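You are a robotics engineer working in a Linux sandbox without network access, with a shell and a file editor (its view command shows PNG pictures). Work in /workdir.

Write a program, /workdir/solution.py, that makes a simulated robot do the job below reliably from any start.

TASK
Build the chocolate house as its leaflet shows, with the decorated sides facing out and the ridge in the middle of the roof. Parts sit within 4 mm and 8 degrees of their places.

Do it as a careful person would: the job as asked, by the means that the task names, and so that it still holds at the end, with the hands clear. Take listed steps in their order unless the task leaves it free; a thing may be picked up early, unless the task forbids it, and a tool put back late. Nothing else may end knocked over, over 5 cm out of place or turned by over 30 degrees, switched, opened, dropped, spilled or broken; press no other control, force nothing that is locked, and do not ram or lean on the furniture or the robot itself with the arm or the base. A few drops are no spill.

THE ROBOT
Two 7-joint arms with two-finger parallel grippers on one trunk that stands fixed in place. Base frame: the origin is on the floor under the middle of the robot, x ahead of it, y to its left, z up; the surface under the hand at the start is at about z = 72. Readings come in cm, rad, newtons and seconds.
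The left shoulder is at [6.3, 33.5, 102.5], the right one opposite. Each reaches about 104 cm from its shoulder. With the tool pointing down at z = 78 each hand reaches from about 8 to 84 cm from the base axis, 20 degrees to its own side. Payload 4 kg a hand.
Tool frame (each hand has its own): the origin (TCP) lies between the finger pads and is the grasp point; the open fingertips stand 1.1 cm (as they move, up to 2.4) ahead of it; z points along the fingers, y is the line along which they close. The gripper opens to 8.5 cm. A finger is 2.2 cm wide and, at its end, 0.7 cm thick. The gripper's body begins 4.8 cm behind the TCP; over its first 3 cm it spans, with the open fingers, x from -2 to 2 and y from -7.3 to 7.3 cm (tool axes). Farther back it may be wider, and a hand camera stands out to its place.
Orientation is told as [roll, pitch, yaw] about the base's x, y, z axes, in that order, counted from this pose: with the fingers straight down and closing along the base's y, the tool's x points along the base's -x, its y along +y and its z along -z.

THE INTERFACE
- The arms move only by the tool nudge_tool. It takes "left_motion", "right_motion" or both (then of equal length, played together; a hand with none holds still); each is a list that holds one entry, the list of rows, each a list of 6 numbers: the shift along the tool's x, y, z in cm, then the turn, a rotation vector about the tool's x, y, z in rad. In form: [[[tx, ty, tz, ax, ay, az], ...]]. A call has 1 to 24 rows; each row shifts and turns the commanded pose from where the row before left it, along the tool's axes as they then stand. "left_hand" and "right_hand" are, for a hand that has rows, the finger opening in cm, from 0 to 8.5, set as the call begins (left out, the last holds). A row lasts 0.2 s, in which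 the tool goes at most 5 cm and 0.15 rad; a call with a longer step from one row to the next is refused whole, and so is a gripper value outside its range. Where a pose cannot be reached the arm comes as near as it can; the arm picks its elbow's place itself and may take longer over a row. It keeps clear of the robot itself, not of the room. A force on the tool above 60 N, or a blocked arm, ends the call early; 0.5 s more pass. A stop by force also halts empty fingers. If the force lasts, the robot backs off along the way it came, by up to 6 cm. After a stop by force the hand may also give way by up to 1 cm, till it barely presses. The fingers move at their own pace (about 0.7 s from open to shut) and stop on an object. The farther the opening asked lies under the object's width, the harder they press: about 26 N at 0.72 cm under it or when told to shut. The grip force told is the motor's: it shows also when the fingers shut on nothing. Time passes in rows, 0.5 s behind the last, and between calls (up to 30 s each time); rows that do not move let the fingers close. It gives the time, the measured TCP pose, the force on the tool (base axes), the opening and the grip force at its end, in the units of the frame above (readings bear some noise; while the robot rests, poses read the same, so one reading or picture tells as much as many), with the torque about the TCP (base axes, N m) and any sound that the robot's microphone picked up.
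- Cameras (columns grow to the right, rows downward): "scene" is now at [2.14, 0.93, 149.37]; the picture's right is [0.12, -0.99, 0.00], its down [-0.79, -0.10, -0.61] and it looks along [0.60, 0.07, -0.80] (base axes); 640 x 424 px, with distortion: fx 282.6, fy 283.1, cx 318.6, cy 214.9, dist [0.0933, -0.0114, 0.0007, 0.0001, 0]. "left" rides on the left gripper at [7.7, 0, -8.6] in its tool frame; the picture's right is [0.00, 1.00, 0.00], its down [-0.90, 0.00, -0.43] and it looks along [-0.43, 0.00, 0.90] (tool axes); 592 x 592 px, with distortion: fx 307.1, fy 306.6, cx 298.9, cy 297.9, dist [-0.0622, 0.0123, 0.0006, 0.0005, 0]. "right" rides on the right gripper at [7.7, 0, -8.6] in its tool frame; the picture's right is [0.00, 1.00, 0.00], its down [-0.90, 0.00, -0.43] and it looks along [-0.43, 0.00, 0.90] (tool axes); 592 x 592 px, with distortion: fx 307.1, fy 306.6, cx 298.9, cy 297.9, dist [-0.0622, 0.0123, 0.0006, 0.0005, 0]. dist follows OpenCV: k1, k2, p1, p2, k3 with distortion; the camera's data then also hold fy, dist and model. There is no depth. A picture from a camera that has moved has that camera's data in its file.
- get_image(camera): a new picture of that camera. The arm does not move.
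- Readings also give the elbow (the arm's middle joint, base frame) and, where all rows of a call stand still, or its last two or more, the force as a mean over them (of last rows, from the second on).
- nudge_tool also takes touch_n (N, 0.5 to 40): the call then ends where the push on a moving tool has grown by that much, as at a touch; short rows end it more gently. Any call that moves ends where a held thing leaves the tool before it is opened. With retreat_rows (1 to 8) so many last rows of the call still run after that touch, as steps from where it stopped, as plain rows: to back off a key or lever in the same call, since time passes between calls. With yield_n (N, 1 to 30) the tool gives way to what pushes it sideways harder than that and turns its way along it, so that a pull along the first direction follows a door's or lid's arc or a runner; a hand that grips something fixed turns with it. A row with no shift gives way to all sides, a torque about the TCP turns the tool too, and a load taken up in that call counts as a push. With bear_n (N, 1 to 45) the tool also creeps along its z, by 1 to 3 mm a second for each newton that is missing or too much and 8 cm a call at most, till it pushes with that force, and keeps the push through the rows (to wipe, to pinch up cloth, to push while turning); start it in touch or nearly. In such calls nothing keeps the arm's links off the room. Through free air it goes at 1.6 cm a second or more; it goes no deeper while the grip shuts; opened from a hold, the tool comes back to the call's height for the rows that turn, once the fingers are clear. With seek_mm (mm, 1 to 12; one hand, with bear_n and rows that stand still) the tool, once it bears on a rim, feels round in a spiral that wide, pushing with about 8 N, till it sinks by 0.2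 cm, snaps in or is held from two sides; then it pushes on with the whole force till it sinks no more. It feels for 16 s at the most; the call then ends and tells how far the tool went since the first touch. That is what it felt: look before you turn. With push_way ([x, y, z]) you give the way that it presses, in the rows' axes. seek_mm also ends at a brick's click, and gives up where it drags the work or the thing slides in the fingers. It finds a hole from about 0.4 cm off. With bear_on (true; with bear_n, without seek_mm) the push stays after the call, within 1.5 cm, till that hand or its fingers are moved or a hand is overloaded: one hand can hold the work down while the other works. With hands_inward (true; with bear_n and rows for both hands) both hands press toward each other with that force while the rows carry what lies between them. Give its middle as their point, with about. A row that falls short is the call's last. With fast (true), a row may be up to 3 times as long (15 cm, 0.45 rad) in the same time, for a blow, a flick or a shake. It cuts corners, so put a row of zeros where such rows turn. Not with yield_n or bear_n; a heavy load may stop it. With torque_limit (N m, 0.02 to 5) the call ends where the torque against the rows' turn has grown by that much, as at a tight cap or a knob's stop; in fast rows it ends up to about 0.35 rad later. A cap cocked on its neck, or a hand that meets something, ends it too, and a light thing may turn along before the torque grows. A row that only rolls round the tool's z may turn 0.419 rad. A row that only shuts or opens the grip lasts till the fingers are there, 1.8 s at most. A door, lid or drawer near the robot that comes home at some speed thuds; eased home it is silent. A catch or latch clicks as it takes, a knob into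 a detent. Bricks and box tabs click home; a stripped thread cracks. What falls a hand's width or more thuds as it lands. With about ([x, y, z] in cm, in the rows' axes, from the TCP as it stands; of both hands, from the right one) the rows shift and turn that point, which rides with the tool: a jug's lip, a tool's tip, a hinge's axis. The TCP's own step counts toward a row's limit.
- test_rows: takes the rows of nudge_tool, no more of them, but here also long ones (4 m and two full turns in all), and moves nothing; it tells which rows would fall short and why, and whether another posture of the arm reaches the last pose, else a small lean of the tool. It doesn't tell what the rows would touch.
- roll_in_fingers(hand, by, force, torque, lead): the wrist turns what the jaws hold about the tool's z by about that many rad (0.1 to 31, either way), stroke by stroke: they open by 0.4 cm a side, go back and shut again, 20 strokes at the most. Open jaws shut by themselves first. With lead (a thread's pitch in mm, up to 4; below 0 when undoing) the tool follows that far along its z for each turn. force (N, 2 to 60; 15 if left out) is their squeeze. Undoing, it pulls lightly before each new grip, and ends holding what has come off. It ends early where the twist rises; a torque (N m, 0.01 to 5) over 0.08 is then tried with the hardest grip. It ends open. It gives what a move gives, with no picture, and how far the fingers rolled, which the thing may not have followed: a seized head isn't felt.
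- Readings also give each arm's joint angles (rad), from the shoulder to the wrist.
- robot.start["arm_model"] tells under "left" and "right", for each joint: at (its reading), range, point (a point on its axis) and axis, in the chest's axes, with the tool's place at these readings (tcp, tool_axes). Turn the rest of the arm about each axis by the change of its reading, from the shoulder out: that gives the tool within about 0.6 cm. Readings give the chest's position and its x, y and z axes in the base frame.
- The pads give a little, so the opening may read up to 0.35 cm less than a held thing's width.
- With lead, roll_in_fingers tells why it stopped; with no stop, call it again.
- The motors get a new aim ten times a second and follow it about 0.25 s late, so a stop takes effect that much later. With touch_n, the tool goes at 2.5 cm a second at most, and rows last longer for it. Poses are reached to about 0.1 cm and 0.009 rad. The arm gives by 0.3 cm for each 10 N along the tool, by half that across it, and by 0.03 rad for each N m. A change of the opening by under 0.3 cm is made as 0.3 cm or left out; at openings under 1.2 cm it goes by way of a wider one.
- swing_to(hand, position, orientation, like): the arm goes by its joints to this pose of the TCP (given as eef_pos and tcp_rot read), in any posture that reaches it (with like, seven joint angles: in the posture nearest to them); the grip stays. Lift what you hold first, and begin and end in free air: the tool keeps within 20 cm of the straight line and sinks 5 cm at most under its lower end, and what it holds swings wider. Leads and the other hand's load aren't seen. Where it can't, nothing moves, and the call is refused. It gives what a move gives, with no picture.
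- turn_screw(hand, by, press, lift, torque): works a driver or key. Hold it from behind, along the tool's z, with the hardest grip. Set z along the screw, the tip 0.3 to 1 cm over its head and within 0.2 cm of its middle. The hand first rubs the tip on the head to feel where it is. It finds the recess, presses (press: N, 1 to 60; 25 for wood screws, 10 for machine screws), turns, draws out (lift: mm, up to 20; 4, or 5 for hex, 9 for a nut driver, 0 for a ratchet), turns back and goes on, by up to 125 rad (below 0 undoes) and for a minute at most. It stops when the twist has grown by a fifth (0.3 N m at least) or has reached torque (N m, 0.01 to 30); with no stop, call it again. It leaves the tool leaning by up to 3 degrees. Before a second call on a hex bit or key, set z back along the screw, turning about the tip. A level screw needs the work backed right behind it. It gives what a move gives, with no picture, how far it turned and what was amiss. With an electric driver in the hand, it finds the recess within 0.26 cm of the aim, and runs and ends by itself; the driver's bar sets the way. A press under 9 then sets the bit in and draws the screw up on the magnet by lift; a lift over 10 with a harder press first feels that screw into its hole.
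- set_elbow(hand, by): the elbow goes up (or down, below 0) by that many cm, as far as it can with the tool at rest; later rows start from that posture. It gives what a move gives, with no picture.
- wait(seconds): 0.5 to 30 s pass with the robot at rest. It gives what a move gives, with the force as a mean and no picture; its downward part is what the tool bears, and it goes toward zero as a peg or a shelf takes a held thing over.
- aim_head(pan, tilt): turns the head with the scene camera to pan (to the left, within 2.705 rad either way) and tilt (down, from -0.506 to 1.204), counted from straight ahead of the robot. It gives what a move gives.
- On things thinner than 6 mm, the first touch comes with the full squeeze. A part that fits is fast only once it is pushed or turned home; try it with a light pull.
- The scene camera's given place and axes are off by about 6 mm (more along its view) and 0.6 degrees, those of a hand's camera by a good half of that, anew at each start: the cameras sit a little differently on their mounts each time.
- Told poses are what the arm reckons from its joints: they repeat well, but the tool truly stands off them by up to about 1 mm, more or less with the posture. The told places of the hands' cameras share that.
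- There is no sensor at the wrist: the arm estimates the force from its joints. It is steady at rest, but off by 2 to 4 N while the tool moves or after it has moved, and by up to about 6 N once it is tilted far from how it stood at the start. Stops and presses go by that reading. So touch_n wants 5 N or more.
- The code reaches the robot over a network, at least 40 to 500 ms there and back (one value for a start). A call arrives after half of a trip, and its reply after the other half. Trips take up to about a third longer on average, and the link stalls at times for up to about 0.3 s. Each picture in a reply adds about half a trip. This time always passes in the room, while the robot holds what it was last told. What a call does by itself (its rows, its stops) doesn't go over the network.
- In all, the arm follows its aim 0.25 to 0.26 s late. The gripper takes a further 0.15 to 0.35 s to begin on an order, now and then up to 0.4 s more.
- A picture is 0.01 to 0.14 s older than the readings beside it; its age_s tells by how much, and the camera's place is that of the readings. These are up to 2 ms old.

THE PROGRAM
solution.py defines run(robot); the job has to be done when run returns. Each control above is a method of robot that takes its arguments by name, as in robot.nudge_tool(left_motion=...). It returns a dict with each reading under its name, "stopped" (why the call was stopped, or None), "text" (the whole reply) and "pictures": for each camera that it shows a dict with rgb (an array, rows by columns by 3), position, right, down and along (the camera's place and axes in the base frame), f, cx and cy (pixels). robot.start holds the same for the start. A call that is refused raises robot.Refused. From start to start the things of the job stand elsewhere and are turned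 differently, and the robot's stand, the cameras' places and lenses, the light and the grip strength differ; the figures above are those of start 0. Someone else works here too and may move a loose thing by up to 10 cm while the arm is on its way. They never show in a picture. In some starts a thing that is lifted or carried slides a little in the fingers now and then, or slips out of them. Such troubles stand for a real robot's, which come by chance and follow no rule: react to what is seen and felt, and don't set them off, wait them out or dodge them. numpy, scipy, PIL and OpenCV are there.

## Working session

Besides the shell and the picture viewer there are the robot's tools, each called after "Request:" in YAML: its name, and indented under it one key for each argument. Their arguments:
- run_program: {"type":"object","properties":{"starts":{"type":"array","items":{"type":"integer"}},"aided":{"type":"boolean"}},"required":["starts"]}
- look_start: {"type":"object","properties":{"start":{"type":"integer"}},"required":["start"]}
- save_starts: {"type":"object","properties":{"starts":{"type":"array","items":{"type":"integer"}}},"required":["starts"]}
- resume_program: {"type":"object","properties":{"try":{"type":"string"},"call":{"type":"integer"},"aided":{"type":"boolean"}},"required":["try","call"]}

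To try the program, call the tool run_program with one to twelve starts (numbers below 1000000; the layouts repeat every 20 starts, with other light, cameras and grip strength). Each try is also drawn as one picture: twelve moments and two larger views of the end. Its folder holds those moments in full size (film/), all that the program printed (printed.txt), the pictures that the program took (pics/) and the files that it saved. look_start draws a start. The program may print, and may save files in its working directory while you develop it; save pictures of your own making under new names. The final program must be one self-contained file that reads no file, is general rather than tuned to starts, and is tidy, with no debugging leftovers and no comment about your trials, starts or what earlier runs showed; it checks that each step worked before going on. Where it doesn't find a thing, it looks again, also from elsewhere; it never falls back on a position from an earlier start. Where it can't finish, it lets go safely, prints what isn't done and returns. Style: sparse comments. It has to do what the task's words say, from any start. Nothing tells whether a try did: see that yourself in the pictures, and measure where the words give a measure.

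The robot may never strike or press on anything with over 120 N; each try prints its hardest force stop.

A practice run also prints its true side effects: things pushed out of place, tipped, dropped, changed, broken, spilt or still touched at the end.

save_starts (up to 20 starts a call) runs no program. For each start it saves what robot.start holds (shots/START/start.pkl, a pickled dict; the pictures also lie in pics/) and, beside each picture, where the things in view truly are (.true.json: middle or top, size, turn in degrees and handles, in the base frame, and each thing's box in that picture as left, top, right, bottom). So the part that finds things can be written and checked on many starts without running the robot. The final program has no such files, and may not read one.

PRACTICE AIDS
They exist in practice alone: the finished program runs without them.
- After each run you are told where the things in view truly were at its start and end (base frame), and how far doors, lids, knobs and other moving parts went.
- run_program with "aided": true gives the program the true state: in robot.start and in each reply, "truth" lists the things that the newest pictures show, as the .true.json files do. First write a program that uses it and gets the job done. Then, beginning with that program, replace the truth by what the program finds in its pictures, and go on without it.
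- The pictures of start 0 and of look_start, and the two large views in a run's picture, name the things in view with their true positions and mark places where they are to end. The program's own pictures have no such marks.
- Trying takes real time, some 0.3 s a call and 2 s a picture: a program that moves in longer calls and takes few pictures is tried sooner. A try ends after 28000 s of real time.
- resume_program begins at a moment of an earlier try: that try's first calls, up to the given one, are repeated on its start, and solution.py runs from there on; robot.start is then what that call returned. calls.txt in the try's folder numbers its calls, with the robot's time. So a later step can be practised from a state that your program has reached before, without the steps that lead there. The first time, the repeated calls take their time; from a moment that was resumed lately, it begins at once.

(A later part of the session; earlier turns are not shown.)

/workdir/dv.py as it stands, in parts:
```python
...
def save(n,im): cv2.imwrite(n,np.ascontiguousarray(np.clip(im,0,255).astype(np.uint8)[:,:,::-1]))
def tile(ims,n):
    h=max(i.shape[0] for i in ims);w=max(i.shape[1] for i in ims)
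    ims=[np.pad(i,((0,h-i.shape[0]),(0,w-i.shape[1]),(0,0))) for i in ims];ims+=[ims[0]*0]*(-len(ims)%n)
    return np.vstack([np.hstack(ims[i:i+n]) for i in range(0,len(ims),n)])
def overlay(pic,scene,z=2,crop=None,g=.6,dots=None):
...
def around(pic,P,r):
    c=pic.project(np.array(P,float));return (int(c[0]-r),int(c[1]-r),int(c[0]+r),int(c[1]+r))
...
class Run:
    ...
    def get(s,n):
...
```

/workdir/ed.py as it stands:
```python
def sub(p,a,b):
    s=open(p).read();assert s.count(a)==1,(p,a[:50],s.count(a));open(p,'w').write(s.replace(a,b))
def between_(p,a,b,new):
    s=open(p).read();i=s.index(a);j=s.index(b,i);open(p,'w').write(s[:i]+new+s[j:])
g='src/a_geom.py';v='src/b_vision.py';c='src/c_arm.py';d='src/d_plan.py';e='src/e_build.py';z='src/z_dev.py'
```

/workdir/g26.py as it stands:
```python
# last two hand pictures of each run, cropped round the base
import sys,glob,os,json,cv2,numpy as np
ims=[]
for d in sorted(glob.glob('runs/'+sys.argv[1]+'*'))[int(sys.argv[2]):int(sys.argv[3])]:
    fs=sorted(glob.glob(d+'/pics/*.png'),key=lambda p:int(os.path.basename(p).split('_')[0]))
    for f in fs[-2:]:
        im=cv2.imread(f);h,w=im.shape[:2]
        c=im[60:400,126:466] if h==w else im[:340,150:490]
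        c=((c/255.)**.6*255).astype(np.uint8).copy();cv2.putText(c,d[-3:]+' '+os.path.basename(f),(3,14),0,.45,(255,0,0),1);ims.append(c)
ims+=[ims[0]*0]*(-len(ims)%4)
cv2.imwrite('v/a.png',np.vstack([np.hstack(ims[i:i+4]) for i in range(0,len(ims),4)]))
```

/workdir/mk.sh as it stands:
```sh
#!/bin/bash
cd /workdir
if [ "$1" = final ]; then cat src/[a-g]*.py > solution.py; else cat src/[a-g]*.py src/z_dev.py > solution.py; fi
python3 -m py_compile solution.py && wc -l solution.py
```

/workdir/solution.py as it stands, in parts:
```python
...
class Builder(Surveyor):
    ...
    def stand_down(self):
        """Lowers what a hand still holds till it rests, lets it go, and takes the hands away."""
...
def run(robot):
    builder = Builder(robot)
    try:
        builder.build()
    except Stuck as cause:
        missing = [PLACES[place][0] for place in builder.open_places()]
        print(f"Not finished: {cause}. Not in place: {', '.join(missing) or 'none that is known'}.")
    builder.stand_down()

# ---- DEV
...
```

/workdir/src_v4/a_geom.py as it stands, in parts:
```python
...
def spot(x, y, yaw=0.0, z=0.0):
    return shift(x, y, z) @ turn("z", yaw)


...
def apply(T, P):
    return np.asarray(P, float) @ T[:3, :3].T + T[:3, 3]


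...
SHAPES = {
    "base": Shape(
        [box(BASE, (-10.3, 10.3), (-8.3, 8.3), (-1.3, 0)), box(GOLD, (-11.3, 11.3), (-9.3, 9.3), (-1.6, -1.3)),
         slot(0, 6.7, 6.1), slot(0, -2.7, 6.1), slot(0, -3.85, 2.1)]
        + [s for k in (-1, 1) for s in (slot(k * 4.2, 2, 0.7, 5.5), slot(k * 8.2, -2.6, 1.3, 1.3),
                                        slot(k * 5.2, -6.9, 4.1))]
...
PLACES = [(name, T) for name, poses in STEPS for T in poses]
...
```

```bash
cd /workdir; sed -n '/def calibrate(self/,/def calibrate_head/p' src/e_build.py; for r in runs/018*; do echo "$r: $(grep -E "LOCATE.* base" $r/log.txt | awk '{printf "%s %s ", $1, $6}') $(grep MOUNT $r/log.txt | cut -d' ' -f4- | tr '\n' ' ')"; done; grep -E "^\[1[5-9] " runs/018_start69/log.txt | cut -c1-190
```

```text
    def calibrate(self, arm):
        """Finds how the hand's camera sits on its mount, from pictures of the base with the wrist rolled."""
        centre = self.base.pose[:3, 3]
        ahead = unit(unit((centre - arm.points[1]) * (1, 1, 0)) * 0.4 - Z)
        across = unit(np.cross(ahead, Z))
        T = frame(np.array([np.cross(across, ahead), across, ahead]).T, centre - 19 * ahead)
        T = min((T, T @ turn("z", 180)), key=lambda T: abs(arm.solve(T)[0][0, 6]))
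        pictures, seen_from = [], []
        for roll in (-75, 0, 75):
            goal = T @ turn("z", roll)
            self.travel(arm, goal, arm.solve(goal)[0][0], 8.5)
            pictures.append(arm.picture())
            if len(pictures) == 1:
                self.locate(self.base, pictures, 6)
            self.measure(pictures[-1:], self.base, 0.6, 0.7)
            seen_from.append(inv(self.base.pose) @ pictures[-1].pose)
        spreads = np.r_[spread((0.4, 0.4, 0.6), 0.5), spread((2, 2, 0.06), (0.3, 0.3, 5))]
        level(self.base)

        def errors(x):
            mount, base = twist(x[:6] * spreads[:6]), self.base.pose @ twist(x[6:] * spreads[6:])
            return np.concatenate([x] + [untwist(inv(p.told @ mount) @ base @ S) / spread(0.04, 0.1)
                                         for p, S in zip(pictures, seen_from)])

        result = least_squares(errors, np.zeros(12))
        if abs(result.fun).max() > 7:
            raise Trouble(f"the pictures of the {arm.side} hand disagree")
        arm.mount.local = twist(result.x[:6] * spreads[:6])
        self.base.local = self.base.local @ twist(result.x[6:] * spreads[6:])
        arm.calibrated = True
        self.park(arm)

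    def calibrate_head(self):
runs/018_start64: [8 0.97 [18 0.91 [27 0.93  left [ 0.22 -0.15 -0.29] [ 0.3 -0.2 -0.2] right [-0.   -0.05 -0.2 ] [ 0.2  0.  -0.1] 
runs/018_start65: [8 0.85 [18 0.78 [27 0.96  left [ 0.09  0.36 -0.23] [ 0.5  0.  -0.1] right [-0.26  0.22 -0.06] [-0.1 -0.  -0.1] 
runs/018_start66: [8 0.96 [18 0.48 [27 0.91  left [ 0.06  0.22 -0.67] [0.  0.1 0.1] right [ 0.31 -0.11 -0.01] [0.1 0.2 0. ] 
runs/018_start67: [8 0.95 [18 0.90 [27 0.95  left [0.   0.37 0.21] [ 0.3 -0.   0. ] right [-0.41  0.14  0.  ] [-0.  -0.2 -0.2] 
runs/018_start68: [7 0.93 [17 0.67 [25 0.45  left [ 0.18  0.11 -0.35] [-0.3 -0.  -0. ] right [ 0.04 -0.31  0.78] [ 0.3 -0.2 -0.2] 
runs/018_start69: [7 0.95 [17 0.49 [25 0.68  left [ 0.26 -0.12 -0.71] [-0.   0.2  0.1] right [-0.04 -0.24 -0.83] [ 0.3 -0.3 -0.2] 
runs/018_start70: [8 0.95 [18 0.97 [27 0.80  left [ 0.26  0.02 -0.  ] [-0.1  0.1  0. ] right [-0.02 -0.08  0.2 ] [ 0.2 -0.   0.2] 
runs/018_start71: [8 0.93 [19 0.93 [28 0.90  left [-0.03  0.08  0.15] [ 0.1 -0.1 -0.2] right [ 0.05 -0.23 -0.04] [-0.1  0.1 -0. ] 
runs/018_start72: [8 0.92 [18 0.80 [27 0.89  left [ 0.05  0.18 -0.07] [0.1 0.4 0.2] right [0.25 0.02 0.32] [ 0.3  0.1 -0.3] 
runs/018_start73: [8 0.95 [18 0.97 [27 0.90  left [-0.35 -0.   -0.04] [-0.2 -0.   0. ] right [ 0.1  -0.03  0.18] [0.7 0.  0.1] 
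[15 35s]  fit#28 [5] 0.81 ridge 205/246 | spot [0.1  0.07 0.  ] [0.  0.  0.7]
[15 35s]  fit#29 [5] 0.81 ridge 206/246 | spot [0.06 0.03 0.  ] [0.  0.  0.5]
[15 35s]  fit#30 [5] 0.81 ridge 205/246 | spot [0.16 0.06 0.  ] [0.  0.  1.3]
[15 35s]  fit#31 [5] 0.81 ridge 205/246 | spot [0.11 0.05 0.  ] [0.  0.  0.2]
[15 35s]  fit#32 [5] 0.81 ridge 207/246 | spot [0.18 0.03 0.  ] [ 0.   0.  -0.3]
[15 35s]  fit#33 [5] 0.81 ridge 206/246 | spot [0.07 0.11 0.  ] [0.  0.  0.5]
[15 35s] LOCATE#27 5.4s ridge 0.81 [28.04  6.77 74.2 ] [0.52 0.85 0.  ] 
[15 35s] FOUND ridge [28.04  6.77 74.2 ] [0.52 0.85 0.  ] [ 0. -0.  1.] 
[15 35s]   travel#34 left [40.46 11.25 91.24] q [ 0.5   0.21 -0.06  2.22  0.02  0.34 -1.31]
[16 43s]     nudge l 16 [40.44 11.32 91.1 ] d [  3.32 -36.68 -13.49] err [-0.02  0.07 -0.14] 0.4 q [ 0.55  0.21 -0.01  2.21 -0.01  0.34 -1.28] w 8.52 F [0.7, -1.3, -3.0] 
[17 43s]  fit#36 [6] 0.49 base 480/964 | base [-0.04  0.14  0.  ] [-0.   0.  -0.4]
[17 43s]  fit#37 [6] 0.49 base 478/964 | base [0.05 0.23 0.  ] [ 0.   0.  -0.8]
[17 43s]  fit#38 [6] 0.37 base 356/964 | base [ 0.03  0.18 -0.  ] [-0.   0.   1.3]
[17 43s]  fit#39 [6] 0.37 base 361/964 | base [-0.05  0.15  0.  ] [-0. -0.  1.]
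[17 43s]  fit#40 [6] 0.37 base 357/964 | base [0.08 0.14 0.  ] [-0.  -0.   0.7]
[17 43s] LOCATE#35 5.1s base 0.49 [45.54  6.99 72.83] [-1.    0.06 -0.  ] 
[17 43s]  fit#41 [6] 0.99 base 698/699 | base [-0.19 -0.23 -0.72] [ 0.2 -0.2 -0.3]
[17 43s]  fit#42 [6] 0.99 base 698/699 | base [-0.19 -0.23 -0.71] [ 0.2 -0.2 -0.3]
[17 43s]  fit#43 [6] 0.99 base 698/699 | base [-0.01 -0.   -0.01] [ 0. -0. -0.]
[17 43s]   travel#44 left [40.46 11.25 91.24] q [ 0.48  0.21 -0.09  2.22  0.04  0.34 -0.02]
[18 50s]     nudge l 10 [40.47 11.29 91.23] d [ 0.02 -0.07  0.14] err [ 0.01  0.04 -0.01] 0.2 q [ 0.25  0.23 -0.35  2.21  0.23  0.35 -0.21] w 8.52 F [0.1, -2.7, -2.7] 
[19 50s]  fit#45 [7] 0.58 base 410/699 | base [-0.15 -0.36 -0.69] [ 0.2 -0.1  0. ]
[19 50s]  fit#46 [7] 0.99 base 697/699 | base [ 0.54 -0.36 -0.7 ] [ 0. -0.  0.]
[19 50s]  fit#47 [7] 0.99 base 697/699 | base [ 0. -0. -0.] [ 0.  0. -0.]
[19 50s]   travel#48 left [40.46 11.25 91.24] q [ 0.45  0.21 -0.12  2.22  0.06  0.34  1.26]
```

```bash
cd /workdir && cat > g27.py <<'E'
from dv import *
import sys
ims=[]
for a in sys.argv[1:]:
    name,n=a.split(':');k=Run(name).get(int(n))
    for p in k['pictures']:
        ims.append(overlay(p,None,1.2,around(p,k['b'].base.middle+(0,0,2),140)))
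save('v/a.png',tile(ims,4))
E
OMP_NUM_THREADS=1 python3 g27.py 018_start69:238 018_start69:292 018_start72:203 018_start72:257
```

```text
(no output)
```

View /workdir/v/a.png

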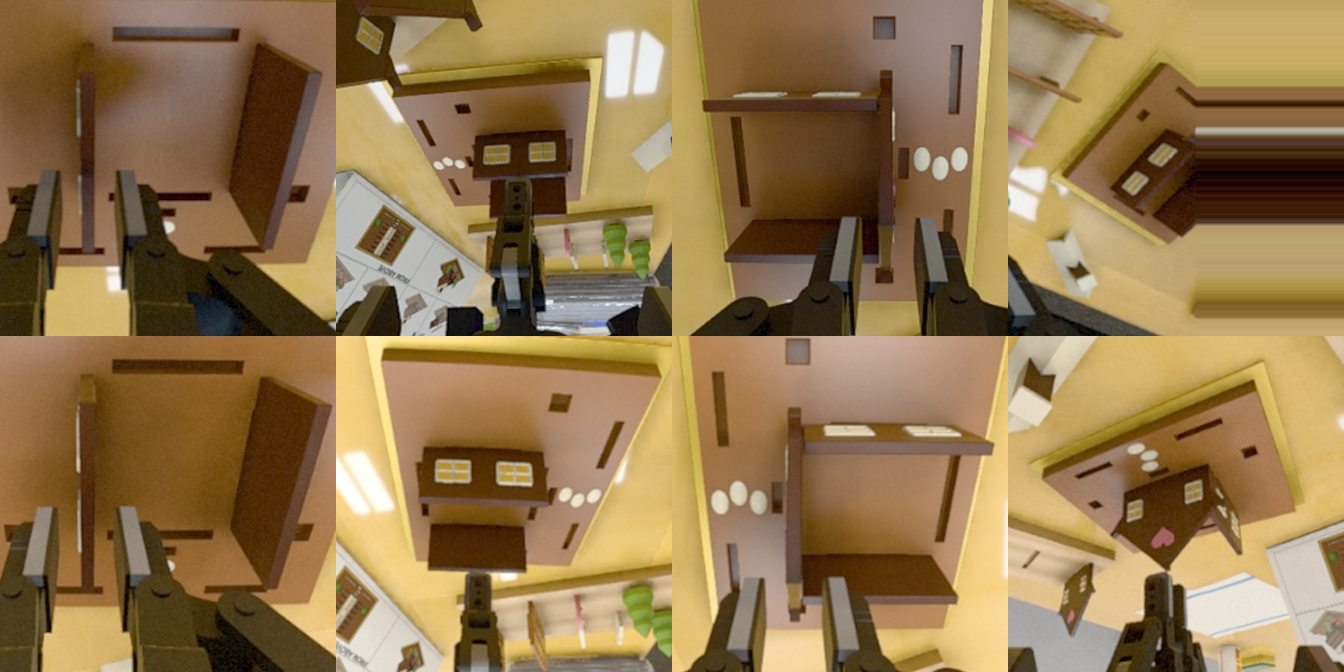

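```bash
cd /workdir && cat > e1.py <<'E'
from ed import *
sub(e,'''    except Stuck as cause:
        missing''','''    except (Stuck, robot.Refused) as cause:
        missing''')
sub(e,'''none that is known'}.")
    builder.stand_down()''','''none that is known'}.")
    finally:
        builder.stand_down()''')
E
python3 e1.py && rm -rf src_v5 && cp -r src src_v5 && ./mk.sh final && tail -15 solution.py && grep -n -i -E "open\(|pickle|DEV|truth|print" solution.py; python3 -m pyflakes solution.py 2>&1 | head
```

```text
1828 solution.py
                    height = apply(arm.held.pose, arm.held.shape.corners)[:, 2].min() - TABLE_Z
                    arm.move(raised(arm.pose, -height), step=0.4, touch_n=6)
                    self.release(arm, arm.grip)
        self.clear_view()


def run(robot):
    builder = Builder(robot)
    try:
        builder.build()
    except (Stuck, robot.Refused) as cause:
        missing = [PLACES[place][0] for place in builder.open_places()]
        print(f"Not finished: {cause}. Not in place: {', '.join(missing) or 'none that is known'}.")
    finally:
        builder.stand_down()
1826:        print(f"Not finished: {cause}. Not in place: {', '.join(missing) or 'none that is known'}.")
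python3.13: No module named pyflakes
```

Request:
run_program:
  starts: [74,75,76,77,78,79,80,81,82,83]
  aided: false

```text
start 74: the program ran to its end; ended at 859 s after 385 calls; force stops 0; side effects: none; picture: runs/019_start74/film.png
truly, at the start (base frame, cm): chocolate house base middle [58.4, -5.9, 72.8], turned 115.0 degrees; chocolate gable middle [72.8, -29.7, 78.0], turned -73.0 degrees; chocolate gable middle [66.1, -31.8, 78.0], turned -73.0 degrees; chocolate wall middle [59.5, -33.9, 75.6], turned -73.0 degrees; chocolate wall middle [52.8, -36.0, 75.6], turned -73.0 degrees; chocolate door middle [57.5, 14.4, 75.3], turned -86.0 degrees; chocolate tree middle [50.4, 13.5, 76.4], turned -86.0 degrees; chocolate tree middle [46.2, 20.9, 76.4], turned -86.0 degrees; chocolate fence middle [56.9, 22.3, 74.7], turned -86.0 degrees; chocolate fence middle [51.8, 22.0, 74.7], turned -86.0 degrees; chocolate roof slab middle [69.8, 20.0, 76.2], turned -86.0 degrees; chocolate roof slab middle [63.3, 19.6, 76.2], turned -86.0 degrees; chocolate ridge middle [40.5, -2.2, 74.2], turned 4.0 degrees; wall holder middle [62.8, -32.9, 72.8], turned -73.0 degrees; roof holder middle [58.6, 19.2, 72.8], turned -86.0 degrees
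truly, at the end (base frame, cm): chocolate house base middle [58.4, -5.9, 72.8], turned 115.0 degrees; chocolate gable middle [60.8, -4.7, 78.0], turned 116.0 degrees; chocolate gable middle [52.3, -8.8, 78.0], turned -64.0 degrees; chocolate wall middle [58.4, -10.6, 75.6], turned 25.0 degrees; chocolate wall middle [54.7, -3.0, 75.6], turned -154.0 degrees; chocolate door middle [61.8, -4.2, 75.3], turned 115.0 degrees; chocolate tree middle [64.2, -12.2, 76.4], turned -64.0 degrees; chocolate tree middle [57.2, 2.6, 76.4], turned 25.0 degrees; chocolate fence middle [66.8, -7.6, 74.7], turned -65.0 degrees; chocolate fence middle [62.4, 1.8, 74.7], turned -64.0 degrees; chocolate roof slab middle [57.7, -9.1, 80.7], turned 26.0 degrees; chocolate roof slab middle [55.4, -4.4, 80.7], turned -154.0 degrees; chocolate ridge middle [56.5, -6.8, 84.8], turned -64.0 degrees; wide stock bag middle [52.0, 51.0, 76.0], turned 86.0 degrees; green tea sachet middle [50.5, 66.9, 72.3], turned 111.0 degrees; tub lid middle [47.0, 75.5, 77.4], turned 127.0 degrees

start 75: the program ran to its end; ended at 839 s after 376 calls; force stops 0; side effects: none; picture: runs/019_start75/film.png
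truly, at the start (base frame, cm): chocolate house base middle [62.5, -4.3, 72.8], turned 5.0 degrees; chocolate gable middle [80.4, -29.0, 78.0], turned -89.0 degrees; chocolate gable middle [73.4, -29.1, 78.0], turned -89.0 degrees; chocolate wall middle [66.4, -29.2, 75.6], turned -89.0 degrees; chocolate wall middle [59.4, -29.3, 75.6], turned -89.0 degrees; chocolate door middle [59.9, 14.9, 75.3], turned -80.0 degrees; chocolate tree middle [53.0, 13.3, 76.4], turned -80.0 degrees; chocolate tree middle [47.9, 20.2, 76.4], turned -80.0 degrees; chocolate fence middle [58.5, 22.8, 74.7], turned -80.0 degrees; chocolate fence middle [53.3, 21.9, 74.7], turned -80.0 degrees; chocolate roof slab middle [71.5, 21.9, 76.2], turned -80.0 degrees; chocolate roof slab middle [65.1, 20.8, 76.2], turned -80.0 degrees; chocolate ridge middle [44.0, -20.2, 74.2], turned -178.0 degrees; roof holder middle [60.4, 19.9, 72.8], turned -80.0 degrees; wall holder middle [69.9, -29.2, 72.8], turned -89.0 degrees; wide stock bag middle [57.0, 51.0, 76.0], turned 86.0 degrees
truly, at the end (base frame, cm): chocolate house base middle [62.5, -4.3, 72.8], turned 5.0 degrees; chocolate gable middle [62.8, -7.0, 78.0], turned 5.0 degrees; chocolate gable middle [62.0, 2.4, 78.0], turned -175.0 degrees; chocolate wall middle [58.2, -2.7, 75.6], turned -85.0 degrees; chocolate wall middle [66.5, -2.0, 75.6], turned 95.0 degrees; chocolate tree middle [70.9, -6.2, 76.4], turned 95.0 degrees; chocolate tree middle [54.6, -7.6, 76.4], turned 95.0 degrees; chocolate fence middle [57.9, -11.6, 74.7], turned -175.0 degrees; chocolate fence middle [68.2, -10.8, 74.7], turned 5.0 degrees; chocolate roof slab middle [65.0, -2.2, 80.7], turned 95.0 degrees; chocolate roof slab middle [59.8, -2.5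, 80.7], turned -85.0 degrees; chocolate ridge middle [62.4, -2.3, 84.8], turned -175.0 degrees; wide stock bag middle [57.0, 51.0, 76.0], turned 86.0 degrees; tub lid middle [52.0, 75.5, 77.4], turned 127.0 degrees; green tea sachet middle [55.5, 66.9, 72.3], turned 111.0 degrees; food tub middle [52.0, 75.5, 74.6], turned 127.0 degrees

start 76: the program ran to its end; ended at 949 s after 415 calls; force stops 0; side effects: none; picture: runs/019_start76/film.png
truly, at the start (base frame, cm): chocolate house base middle [54.0, -13.7, 72.8], turned 89.0 degrees; chocolate gable middle [65.0, -37.4, 78.0], turned -88.0 degrees; chocolate gable middle [58.0, -37.6, 78.0], turned -88.0 degrees; chocolate wall middle [51.0, -37.9, 75.6], turned -88.0 degrees; chocolate wall middle [44.0, -38.1, 75.6], turned -88.0 degrees; chocolate door middle [46.7, 8.6, 75.3], turned -95.0 degrees; chocolate tree middle [39.6, 8.9, 76.4], turned -95.0 degrees; chocolate tree middle [36.6, 16.9, 76.4], turned -95.0 degrees; chocolate fence middle [47.4, 16.6, 74.7], turned -95.0 degrees; chocolate fence middle [42.2, 17.1, 74.7], turned -95.0 degrees; chocolate roof slab middle [59.7, 12.3, 76.2], turned -95.0 degrees; chocolate roof slab middle [53.3, 12.9, 76.2], turned -95.0 degrees; chocolate ridge middle [38.4, -4.9, 74.2], turned 5.0 degrees; roof holder middle [48.5, 13.3, 72.8], turned -95.0 degrees; wall holder middle [54.5, -37.7, 72.8], turned -88.0 degrees; chocolate house leaflet middle [81.6, 11.9, 85.3], turned -96.0 degrees
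truly, at the end (base frame, cm): chocolate house base middle [54.0, -13.7, 72.8], turned 89.0 degrees; chocolate gable middle [47.3, -13.7, 78.0], turned -91.0 degrees; chocolate gable middle [56.7, -13.8, 78.0], turned 89.0 degrees; chocolate wall middle [51.9, -17.9, 75.6], turned -1.0 degrees; chocolate wall middle [52.0, -9.5, 75.6], turned 179.0 degrees; chocolate door middle [57.8, -13.8, 75.3], turned 89.0 degrees; chocolate tree middle [56.5, -22.0, 76.4], turned -91.0 degrees; chocolate tree middle [56.7, -5.6, 76.4], turned -1.0 degrees; chocolate fence middle [60.8, -19.0, 74.7], turned -91.0 degrees; chocolate fence middle [60.9, -8.6, 74.7], turned 90.0 degrees; chocolate roof slab middle [52.0, -11.2, 80.7], turned 179.0 degrees; chocolate roof slab middle [52.0, -16.3, 80.7], turned -1.0 degrees; chocolate ridge middle [51.9, -13.7, 84.8], turned -91.0 degrees; wide stock bag middle [47.0, 46.0, 76.0], turned 86.0 degrees; tub lid middle [42.0, 70.5, 77.4], turned 127.0 degrees; green tea sachet middle [45.5, 61.9, 72.3], turned 111.0 degrees

start 77: the program ran to its end; ended at 767 s after 374 calls; force stops 0; side effects: none; picture: runs/019_start77/film.png
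truly, at the start (base frame, cm): chocolate house base middle [50.7, -2.8, 72.8], turned -99.0 degrees; chocolate gable middle [63.1, -29.3, 78.0], turned -98.0 degrees; chocolate gable middle [56.1, -28.3, 78.0], turned -98.0 degrees; chocolate wall middle [49.2, -27.3, 75.6], turned -98.0 degrees; chocolate wall middle [42.3, -26.3, 75.6], turned -98.0 degrees; chocolate door middle [42.5, 20.5, 75.3], turned -109.0 degrees; chocolate tree middle [35.7, 22.4, 76.4], turned -109.0 degrees; chocolate tree middle [34.7, 30.9, 76.4], turned -109.0 degrees; chocolate fence middle [45.1, 28.1, 74.7], turned -109.0 degrees; chocolate fence middle [40.2, 29.8, 74.7], turned -109.0 degrees; chocolate roof slab middle [56.0, 20.9, 76.2], turned -109.0 degrees; chocolate roof slab middle [49.9, 23.0, 76.2], turned -109.0 degrees; chocolate ridge middle [34.1, 0.4, 74.2], turned 3.0 degrees; wall holder middle [52.7, -27.8, 72.8], turned -98.0 degrees; roof holder middle [45.4, 24.6, 72.8], turned -109.0 degrees; chocolate house leaflet middle [76.4, 21.9, 85.3], turned -81.0 degrees
truly, at the end (base frame, cm): chocolate house base middle [50.7, -2.8, 72.8], turned -99.0 degrees; chocolate gable middle [57.3, -3.9, 78.0], turned 81.0 degrees; chocolate gable middle [48.0, -2.3, 78.0], turned -100.0 degrees; chocolate wall middle [52.0, -7.2, 75.6], turned -9.0 degrees; chocolate door middle [46.9, -2.1, 75.3], turned -99.0 degrees; chocolate tree middle [46.8, -10.4, 76.4], turned 170.0 degrees; chocolate tree middle [49.5, 5.8, 76.4], turned -9.0 degrees; chocolate fence middle [44.7, 3.5, 74.7], turned -99.0 degrees; chocolate fence middle [43.1, -6.8, 74.7], turned 81.0 degrees; chocolate roof slab middle [53.1, -0.5, 80.7], turned 171.0 degrees; chocolate roof slab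 middle [52.3, -5.7, 80.7], turned -9.0 degrees; chocolate ridge middle [52.8, -3.1, 84.8], turned 81.0 degrees; wide stock bag middle [42.0, 56.0, 76.0], turned 86.0 degrees; roof holder middle [45.5, 24.5, 72.8], turned -109.0 degrees; green tea sachet middle [40.6, 71.9, 72.3], turned 111.0 degrees; wall holder middle [52.7, -27.8, 72.8], turned -98.0 degrees

start 78: the program ran to its end; ended at 791 s after 362 calls; force stops 0; side effects: none; picture: runs/019_start78/film.png
truly, at the start (base frame, cm): chocolate house base middle [48.8, 0.1, 72.8], turned -77.0 degrees; chocolate gable middle [59.6, -29.3, 78.0], turned -95.0 degrees; chocolate gable middle [52.6, -28.7, 78.0], turned -95.0 degrees; chocolate wall middle [45.6, -28.1, 75.6], turned -95.0 degrees; chocolate wall middle [38.7, -27.5, 75.6], turned -95.0 degrees; chocolate door middle [43.0, 20.1, 75.3], turned -95.0 degrees; chocolate tree middle [35.8, 20.4, 76.4], turned -95.0 degrees; chocolate tree middle [32.9, 28.4, 76.4], turned -95.0 degrees; chocolate fence middle [43.7, 28.1, 74.7], turned -95.0 degrees; chocolate fence middle [38.5, 28.5, 74.7], turned -95.0 degrees; chocolate roof slab middle [56.0, 23.7, 76.2], turned -95.0 degrees; chocolate roof slab middle [49.5, 24.3, 76.2], turned -95.0 degrees; chocolate ridge middle [32.0, -4.8, 74.2], turned -1.0 degrees; wall holder middle [49.1, -28.4, 72.8], turned -95.0 degrees; roof holder middle [44.8, 24.7, 72.8], turned -95.0 degrees; chocolate house leaflet middle [77.8, 21.5, 85.3], turned -82.0 degrees
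truly, at the end (base frame, cm): chocolate house base middle [48.8, 0.1, 72.8], turned -77.0 degrees; chocolate gable middle [55.4, 1.7, 78.0], turned 103.0 degrees; chocolate gable middle [46.2, -0.5, 78.0], turned -77.0 degrees; chocolate wall middle [51.7, -3.5, 75.6], turned 13.0 degrees; chocolate door middle [45.1, -0.7, 75.3], turned -77.0 degrees; chocolate tree middle [48.2, -8.4, 76.4], turned -167.0 degrees; chocolate tree middle [44.4, 7.6, 76.4], turned 13.0 degrees; chocolate fence middle [43.3, -6.5, 74.7], turned 102.0 degrees; chocolate fence middle [41.0, 3.6, 74.7], turned 103.0 degrees; chocolate roof slab middle [50.3, 3.1, 80.7], turned -167.0 degrees; chocolate roof slab middle [51.4, -1.9, 80.7], turned 13.0 degrees; chocolate ridge middle [50.9, 0.6, 84.8], turned -77.0 degrees; wide stock bag middle [42.0, 56.0, 76.0], turned 86.0 degrees; wall holder middle [49.1, -28.4, 72.8], turned -95.0 degrees; roof holder middle [44.8, 24.7, 72.8], turned -95.0 degrees; green tea sachet middle [40.5, 71.9, 72.3], turned 111.0 degrees

start 79: the program ran to its end; ended at 756 s after 365 calls; force stops 0; side effects: none; picture: runs/019_start79/film.png
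truly, at the start (base frame, cm): chocolate house base middle [48.2, -8.2, 72.8], turned -99.0 degrees; chocolate gable middle [64.1, -30.3, 78.0], turned -79.0 degrees; chocolate gable middle [57.2, -31.6, 78.0], turned -79.0 degrees; chocolate wall middle [50.3, -32.9, 75.6], turned -79.0 degrees; chocolate wall middle [43.5, -34.2, 75.6], turned -79.0 degrees; chocolate door middle [44.6, 16.2, 75.3], turned -95.0 degrees; chocolate tree middle [37.5, 16.4, 76.4], turned -95.0 degrees; chocolate tree middle [34.4, 24.3, 76.4], turned -95.0 degrees; chocolate fence middle [45.2, 24.1, 74.7], turned -95.0 degrees; chocolate fence middle [40.1, 24.6, 74.7], turned -95.0 degrees; chocolate roof slab middle [57.6, 19.9, 76.2], turned -95.0 degrees; chocolate roof slab middle [51.1, 20.4, 76.2], turned -95.0 degrees; chocolate ridge middle [32.2, -12.0, 74.2], turned -13.0 degrees; wall holder middle [53.8, -32.3, 72.8], turned -79.0 degrees; roof holder middle [46.4, 20.8, 72.8], turned -95.0 degrees; chocolate house leaflet middle [78.6, 13.4, 85.3], turned -81.0 degrees
truly, at the end (base frame, cm): chocolate house base middle [48.3, -8.2, 72.8], turned -99.0 degrees; chocolate gable middle [45.6, -7.8, 78.0], turned -99.0 degrees; chocolate gable middle [54.8, -9.2, 78.0], turned 81.0 degrees; chocolate wall middle [49.6, -12.7, 75.6], turned -9.0 degrees; chocolate door middle [44.5, -7.7, 75.3], turned -99.0 degrees; chocolate tree middle [44.4, -15.9, 76.4], turned -99.0 degrees; chocolate tree middle [46.9, 0.3, 76.4], turned -9.0 degrees; chocolate fence middle [42.3, -2.0, 74.7], turned 81.0 degrees; chocolate fence middle [40.6, -12.3, 74.7], turned 81.0 degrees; chocolate roof slab middle [50.6, -6.0, 80.7], turned 171.0 degrees; chocolate roof slab middle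 [49.8, -11.1, 80.7], turned -9.0 degrees; chocolate ridge middle [50.1, -8.5, 84.8], turned 81.0 degrees; wide stock bag middle [42.0, 51.0, 76.0], turned 86.0 degrees; green tea sachet middle [40.5, 66.9, 72.3], turned 111.0 degrees; tub lid middle [37.0, 75.5, 77.4], turned 127.0 degrees; wall holder middle [53.8, -32.3, 72.8], turned -79.0 degrees

start 80: the program ran to its end; ended at 993 s after 443 calls; force stops 0; side effects: none; picture: runs/019_start80/film.png
truly, at the start (base frame, cm): chocolate house base middle [65.6, 6.3, 72.8], turned -97.0 degrees; chocolate gable middle [73.9, -19.4, 78.0], turned -97.0 degrees; chocolate gable middle [66.9, -18.6, 78.0], turned -97.0 degrees; chocolate wall middle [60.0, -17.8, 75.6], turned -97.0 degrees; chocolate wall middle [53.0, -17.0, 75.6], turned -97.0 degrees; chocolate door middle [61.0, 29.2, 75.3], turned -67.0 degrees; chocolate tree middle [54.6, 26.0, 76.4], turned -67.0 degrees; chocolate tree middle [48.2, 31.6, 76.4], turned -67.0 degrees; chocolate fence middle [57.9, 36.5, 74.7], turned -67.0 degrees; chocolate fence middle [53.1, 34.5, 74.7], turned -67.0 degrees; chocolate roof slab middle [70.7, 38.5, 76.2], turned -67.0 degrees; chocolate roof slab middle [64.8, 36.0, 76.2], turned -67.0 degrees; chocolate ridge middle [47.8, 6.3, 74.2], turned 14.0 degrees; roof holder middle [60.4, 34.1, 72.8], turned -67.0 degrees; wall holder middle [63.4, -18.2, 72.8], turned -97.0 degrees; wide stock bag middle [57.0, 66.0, 76.0], turned 86.0 degrees
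truly, at the end (base frame, cm): chocolate house base middle [65.6, 6.2, 72.8], turned -98.0 degrees; chocolate gable middle [62.9, 6.6, 78.0], turned -97.0 degrees; chocolate gable middle [72.3, 5.4, 78.0], turned 82.0 degrees; chocolate wall middle [67.0, 1.8, 75.6], turned -8.0 degrees; chocolate door middle [61.8, 6.8, 75.3], turned -97.0 degrees; chocolate tree middle [64.1, 14.7, 76.4], turned 82.0 degrees; chocolate tree middle [62.0, -1.6, 76.4], turned 172.0 degrees; chocolate fence middle [59.4, 12.3, 74.7], turned -98.0 degrees; chocolate fence middle [58.1, 2.0, 74.7], turned -97.0 degrees; chocolate roof slab middle [67.3, 3.4, 80.7], turned -8.0 degrees; chocolate roof slab middle [67.9, 8.6, 80.7], turned 172.0 degrees; chocolate ridge middle [67.6, 6.0, 84.8], turned -98.0 degrees; wide stock bag middle [57.0, 66.0, 76.0], turned 86.0 degrees; roof holder middle [60.4, 34.1, 72.8], turned -67.0 degrees

start 81: the program ran to its end; ended at 802 s after 352 calls; force stops 0; side effects: none; picture: runs/019_start81/film.png
truly, at the start (base frame, cm): chocolate house base middle [49.7, 3.3, 72.8], turned -96.0 degrees; chocolate gable middle [59.3, -20.2, 78.0], turned -90.0 degrees; chocolate gable middle [52.3, -20.2, 78.0], turned -90.0 degrees; chocolate wall middle [45.3, -20.1, 75.6], turned -90.0 degrees; chocolate wall middle [38.3, -20.1, 75.6], turned -90.0 degrees; chocolate door middle [42.1, 24.8, 75.3], turned -104.0 degrees; chocolate tree middle [35.1, 26.2, 76.4], turned -104.0 degrees; chocolate tree middle [33.5, 34.6, 76.4], turned -104.0 degrees; chocolate fence middle [44.1, 32.5, 74.7], turned -104.0 degrees; chocolate fence middle [39.1, 33.8, 74.7], turned -104.0 degrees; chocolate roof slab middle [55.6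, 26.3, 76.2], turned -104.0 degrees; chocolate roof slab middle [49.3, 27.9, 76.2], turned -104.0 degrees; chocolate ridge middle [32.5, 4.2, 74.2], turned 4.0 degrees; wall holder middle [48.8, -20.2, 72.8], turned -90.0 degrees; roof holder middle [44.7, 29.1, 72.8], turned -104.0 degrees; wide stock bag middle [42.0, 61.0, 76.0], turned 86.0 degrees
truly, at the end (base frame, cm): chocolate house base middle [49.7, 3.3, 72.8], turned -95.0 degrees; chocolate gable middle [47.0, 3.5, 78.0], turned -95.0 degrees; chocolate gable middle [56.4, 2.6, 78.0], turned 85.0 degrees; chocolate wall middle [51.3, -1.1, 75.6], turned -5.0 degrees; chocolate door middle [45.9, 3.7, 75.3], turned -95.0 degrees; chocolate tree middle [46.4, -4.6, 76.4], turned 175.0 degrees; chocolate tree middle [47.9, 11.7, 76.4], turned -5.0 degrees; chocolate fence middle [42.4, -1.2, 74.7], turned 85.0 degrees; chocolate fence middle [43.3, 9.1, 74.7], turned 84.0 degrees; chocolate roof slab middle [51.9, 5.7, 80.7], turned 175.0 degrees; chocolate roof slab middle [51.5, 0.5, 80.7], turned -5.0 degrees; chocolate ridge middle [51.8, 3.1, 84.8], turned 85.0 degrees; wide stock bag middle [42.0, 61.0, 76.0], turned 86.0 degrees; roof holder middle [44.7, 29.0, 72.8], turned -104.0 degrees; green tea sachet middle [40.5, 76.9, 72.3], turned 111.0 degrees; wall holder middle [48.8, -20.2, 72.8], turned -90.0 degrees

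start 82: the program ran to its end; ended at 1285 s after 508 calls; force stops 0; side effects: none; picture: runs/019_start82/film.png
truly, at the start (base frame, cm): chocolate house base middle [49.0, 3.6, 72.8], turned 108.0 degrees; chocolate gable middle [58.7, -22.2, 78.0], turned -92.0 degrees; chocolate gable middle [51.7, -22.0, 78.0], turned -92.0 degrees; chocolate wall middle [44.7, -21.8, 75.6], turned -92.0 degrees; chocolate wall middle [37.7, -21.6, 75.6], turned -92.0 degrees; chocolate door middle [43.6, 24.1, 75.3], turned -92.0 degrees; chocolate tree middle [36.5, 23.9, 76.4], turned -92.0 degrees; chocolate tree middle [33.1, 31.8, 76.4], turned -92.0 degrees; chocolate fence middle [43.9, 32.1, 74.7], turned -92.0 degrees; chocolate fence middle [38.7, 32.3, 74.7], turned -92.0 degrees; chocolate roof slab middle [56.4, 28.5, 76.2], turned -92.0 degrees; chocolate roof slab middle [49.9, 28.7, 76.2], turned -92.0 degrees; chocolate ridge middle [30.8, -14.6, 74.2], turned 176.0 degrees; wall holder middle [48.2, -21.9, 72.8], turned -92.0 degrees; roof holder middle [45.2, 28.9, 72.8], turned -92.0 degrees; chocolate house leaflet middle [74.4, 30.3, 85.3], turned -92.0 degrees
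truly, at the end (base frame, cm): chocolate house base middle [49.0, 3.6, 72.8], turned 108.0 degrees; chocolate gable middle [51.6, 4.5, 78.0], turned 109.0 degrees; chocolate gable middle [42.7, 1.5, 78.0], turned -72.0 degrees; chocolate wall middle [48.5, -1.0, 75.6], turned 19.0 degrees; chocolate tree middle [54.1, -3.3, 76.4], turned -162.0 degrees; chocolate tree middle [48.9, 12.2, 76.4], turned 18.0 degrees; chocolate fence middle [53.9, 10.7, 74.7], turned 109.0 degrees; chocolate fence middle [57.2, 0.9, 74.7], turned 108.0 degrees; chocolate roof slab middle [46.3, 5.5, 80.7], turned -162.0 degrees; chocolate roof slab middle [47.9, 0.6, 80.7], turned 18.0 degrees; chocolate ridge middle [47.1, 3.0, 84.8], turned 108.0 degrees; wide stock bag middle [42.0, 61.0, 76.0], turned 86.0 degrees; roof holder middle [45.2, 28.8, 72.8], turned -92.0 degrees; wall holder middle [48.2, -21.9, 72.8], turned -92.0 degrees; green tea sachet middle [40.6, 76.9, 72.3], turned 111.0 degrees

start 83: the program ran to its end; ended at 907 s after 406 calls; force stops 0; side effects: none; picture: runs/019_start83/film.png
truly, at the start (base frame, cm): chocolate house base middle [48.9, -4.9, 72.8], turned -90.0 degrees; chocolate gable middle [62.0, -36.4, 78.0], turned -102.0 degrees; chocolate gable middle [55.1, -35.0, 78.0], turned -102.0 degrees; chocolate wall middle [48.3, -33.5, 75.6], turned -102.0 degrees; chocolate wall middle [41.4, -32.1, 75.6], turned -102.0 degrees; chocolate door middle [41.8, 12.9, 75.3], turned -99.0 degrees; chocolate tree middle [34.7, 13.6, 76.4], turned -99.0 degrees; chocolate tree middle [32.2, 21.8, 76.4], turned -99.0 degrees; chocolate fence middle [43.0, 20.8, 74.7], turned -99.0 degrees; chocolate fence middle [37.8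, 21.6, 74.7], turned -99.0 degrees; chocolate roof slab middle [55.0, 15.8, 76.2], turned -99.0 degrees; chocolate roof slab middle [48.6, 16.8, 76.2], turned -99.0 degrees; chocolate ridge middle [32.8, -7.6, 74.2], turned -151.0 degrees; wall holder middle [51.7, -34.2, 72.8], turned -102.0 degrees; roof holder middle [43.9, 17.5, 72.8], turned -99.0 degrees; chocolate house leaflet middle [72.2, 19.1, 85.3], turned -87.0 degrees
truly, at the end (base frame, cm): chocolate house base middle [48.9, -4.9, 72.8], turned -90.0 degrees; chocolate gable middle [46.2, -4.9, 78.0], turned -90.0 degrees; chocolate gable middle [55.6, -4.9, 78.0], turned 90.0 degrees; chocolate wall middle [50.9, -0.7, 75.6], turned -180.0 degrees; chocolate wall middle [50.9, -9.1, 75.6], turned 0.0 degrees; chocolate door middle [45.1, -5.0, 75.3], turned -90.0 degrees; chocolate tree middle [46.4, -13.1, 76.4], turned -180.0 degrees; chocolate tree middle [46.2, 3.3, 76.4], turned 1.0 degrees; chocolate fence middle [42.0, -10.1, 74.7], turned 90.0 degrees; chocolate fence middle [42.0, 0.2, 74.7], turned 90.0 degrees; chocolate roof slab middle [50.8, -2.3, 80.7], turned -180.0 degrees; chocolate roof slab middle [51.0, -7.5, 80.7], turned 0.0 degrees; chocolate ridge middle [51.0, -4.9, 84.8], turned 90.0 degrees; wide stock bag middle [42.0, 51.0, 76.0], turned 86.0 degrees; wall holder middle [51.7, -34.2, 72.8], turned -102.0 degrees; green tea sachet middle [40.5, 66.9, 72.3], turned 111.0 degrees
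```

```bash
cd /workdir && cat > m1.py <<'E'
from dv import *
D={74:"b 58.4 -5.9 72.8 115;g 60.8 -4.7 78 116;g 52.3 -8.8 78 -64;w 58.4 -10.6 75.6 25;w 54.7 -3.0 75.6 -154;d 61.8 -4.2 75.3 115;t 64.2 -12.2 76.4 -64;t 57.2 2.6 76.4 25;f 66.8 -7.6 74.7 -65;f 62.4 1.8 74.7 -64;s 57.7 -9.1 80.7 26;s 55.4 -4.4 80.7 -154;r 56.5 -6.8 84.8 -64",
75:"b 62.5 -4.3 72.8 5;g 62.8 -7.0 78 5;g 62.0 2.4 78 -175;w 58.2 -2.7 75.6 -85;w 66.5 -2.0 75.6 95;t 70.9 -6.2 76.4 95;t 54.6 -7.6 76.4 95;f 57.9 -11.6 74.7 -175;f 68.2 -10.8 74.7 5;s 65.0 -2.2 80.7 95;s 59.8 -2.5 80.7 -85;r 62.4 -2.3 84.8 -175",
76:"b 54.0 -13.7 72.8 89;g 47.3 -13.7 78 -91;g 56.7 -13.8 78 89;w 51.9 -17.9 75.6 -1;w 52.0 -9.5 75.6 179;d 57.8 -13.8 75.3 89;t 56.5 -22.0 76.4 -91;t 56.7 -5.6 76.4 -1;f 60.8 -19.0 74.7 -91;f 60.9 -8.6 74.7 90;s 52.0 -11.2 80.7 179;s 52.0 -16.3 80.7 -1;r 51.9 -13.7 84.8 -91",
77:"b 50.7 -2.8 72.8 -99;g 57.3 -3.9 78 81;g 48.0 -2.3 78 -100;w 52.0 -7.2 75.6 -9;d 46.9 -2.1 75.3 -99;t 46.8 -10.4 76.4 170;t 49.5 5.8 76.4 -9;f 44.7 3.5 74.7 -99;f 43.1 -6.8 74.7 81;s 53.1 -0.5 80.7 171;s 52.3 -5.7 80.7 -9;r 52.8 -3.1 84.8 81",
78:"b 48.8 0.1 72.8 -77;g 55.4 1.7 78 103;g 46.2 -0.5 78 -77;w 51.7 -3.5 75.6 13;d 45.1 -0.7 75.3 -77;t 48.2 -8.4 76.4 -167;t 44.4 7.6 76.4 13;f 43.3 -6.5 74.7 102;f 41.0 3.6 74.7 103;s 50.3 3.1 80.7 -167;s 51.4 -1.9 80.7 13;r 50.9 0.6 84.8 -77",
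79:"b 48.3 -8.2 72.8 -99;g 45.6 -7.8 78 -99;g 54.8 -9.2 78 81;w 49.6 -12.7 75.6 -9;d 44.5 -7.7 75.3 -99;t 44.4 -15.9 76.4 -99;t 46.9 0.3 76.4 -9;f 42.3 -2.0 74.7 81;f 40.6 -12.3 74.7 81;s 50.6 -6.0 80.7 171;s 49.8 -11.1 80.7 -9;r 50.1 -8.5 84.8 81",
80:"b 65.6 6.2 72.8 -98;g 62.9 6.6 78 -97;g 72.3 5.4 78 82;w 67.0 1.8 75.6 -8;d 61.8 6.8 75.3 -97;t 64.1 14.7 76.4 82;t 62.0 -1.6 76.4 172;f 59.4 12.3 74.7 -98;f 58.1 2.0 74.7 -97;s 67.3 3.4 80.7 -8;s 67.9 8.6 80.7 172;r 67.6 6.0 84.8 -98",
81:"b 49.7 3.3 72.8 -95;g 47.0 3.5 78 -95;g 56.4 2.6 78 85;w 51.3 -1.1 75.6 -5;d 45.9 3.7 75.3 -95;t 46.4 -4.6 76.4 175;t 47.9 11.7 76.4 -5;f 42.4 -1.2 74.7 85;f 43.3 9.1 74.7 84;s 51.9 5.7 80.7 175;s 51.5 0.5 80.7 -5;r 51.8 3.1 84.8 85",
82:"b 49.0 3.6 72.8 108;g 51.6 4.5 78 109;g 42.7 1.5 78 -72;w 48.5 -1.0 75.6 19;t 54.1 -3.3 76.4 -162;t 48.9 12.2 76.4 18;f 53.9 10.7 74.7 109;f 57.2 0.9 74.7 108;s 46.3 5.5 80.7 -162;s 47.9 0.6 80.7 18;r 47.1 3.0 84.8 108",
83:"b 48.9 -4.9 72.8 -90;g 46.2 -4.9 78 -90;g 55.6 -4.9 78 90;w 50.9 -0.7 75.6 -180;w 50.9 -9.1 75.6 0;d 45.1 -5.0 75.3 -90;t 46.4 -13.1 76.4 -180;t 46.2 3.3 76.4 1;f 42.0 -10.1 74.7 90;f 42.0 0.2 74.7 90;s 50.8 -2.3 80.7 -180;s 51.0 -7.5 80.7 0;r 51.0 -4.9 84.8 90"}
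N=dict(g='gable',w='wall',d='door',t='tree',f='fence',s='roof slab',r='ridge')
for s,t in D.items():
    L=[(x.split()[0],np.array(x.split()[1:],float)) for x in t.split(';')]
    B=spot(*L[0][1][:2],L[0][1][3],73.6);out=[]
    for n,v in L[1:]:
        n=N[n];dist,T=min(((norm(apply(B@T,SHAPES[n].centre)-v[:3]),B@T) for m,T in PLACES if m==n),key=first)
        per={'tree':90,'fence':180,'ridge':180}.get(n,360)
        a=(np.degrees(np.arctan2(T[1,0],T[0,0]))-v[3]+per/2)%per-per/2;out.append((dist,abs(a),n))
    print(s,len(out),'parts; worst %.2f cm (%s), %.0f deg'%(max(out)[0],max(out)[2],max(o[1] for o in out)))
E
OMP_NUM_THREADS=1 python3 m1.py; python3 g26.py 019 0 10; sed -n 1,3p runs/019_start82/calls.txt | cut -c1-250; for r in runs/019*; do echo "$r waits: $(grep -E '\bwait' $r/calls.txt | cut -c1-30 | tr '\n' ' ') heads: $(grep aim_head $r/calls.txt | awk '{printf "%s ",$1}')"; done
```

```text
74 12 parts; worst 0.14 cm (wall), 1 deg
75 11 parts; worst 0.18 cm (roof slab), 0 deg
76 12 parts; worst 0.12 cm (gable), 1 deg
77 11 parts; worst 0.14 cm (tree), 1 deg
78 11 parts; worst 0.17 cm (ridge), 1 deg
79 11 parts; worst 0.18 cm (ridge), 0 deg
80 11 parts; worst 0.16 cm (roof slab), 1 deg
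81 11 parts; worst 0.12 cm (ridge), 1 deg
82 10 parts; worst 0.14 cm (tree), 1 deg
83 12 parts; worst 0.12 cm (door), 1 deg
1 0.9 s nudge_tool
2 6.5 s nudge_tool
3 10.7 s nudge_tool
runs/019_start74 waits:  heads: 7 9 11 13 15 35 235 
runs/019_start75 waits:  heads: 7 9 11 13 15 34 
runs/019_start76 waits: 342 704.1 s wait  heads: 7 9 11 13 15 35 346 360 387 
runs/019_start77 waits: 250 475.2 s wait 281 538.2 s wait  heads: 7 9 11 13 15 34 
runs/019_start78 waits:  heads: 7 9 11 13 15 34 
runs/019_start79 waits:  heads: 7 9 11 13 15 36 
runs/019_start80 waits: 173 350.1 s wait 197 423.5 s wait  heads: 6 8 10 12 14 32 178 202 204 
runs/019_start81 waits:  heads: 6 8 10 12 14 32 
runs/019_start82 waits: 153 344.0 s wait 425 1046.9 s wait  heads: 7 9 11 13 15 34 158 183 185 430 470 
runs/019_start83 waits:  heads: 7 9 11 13 15 36 
```

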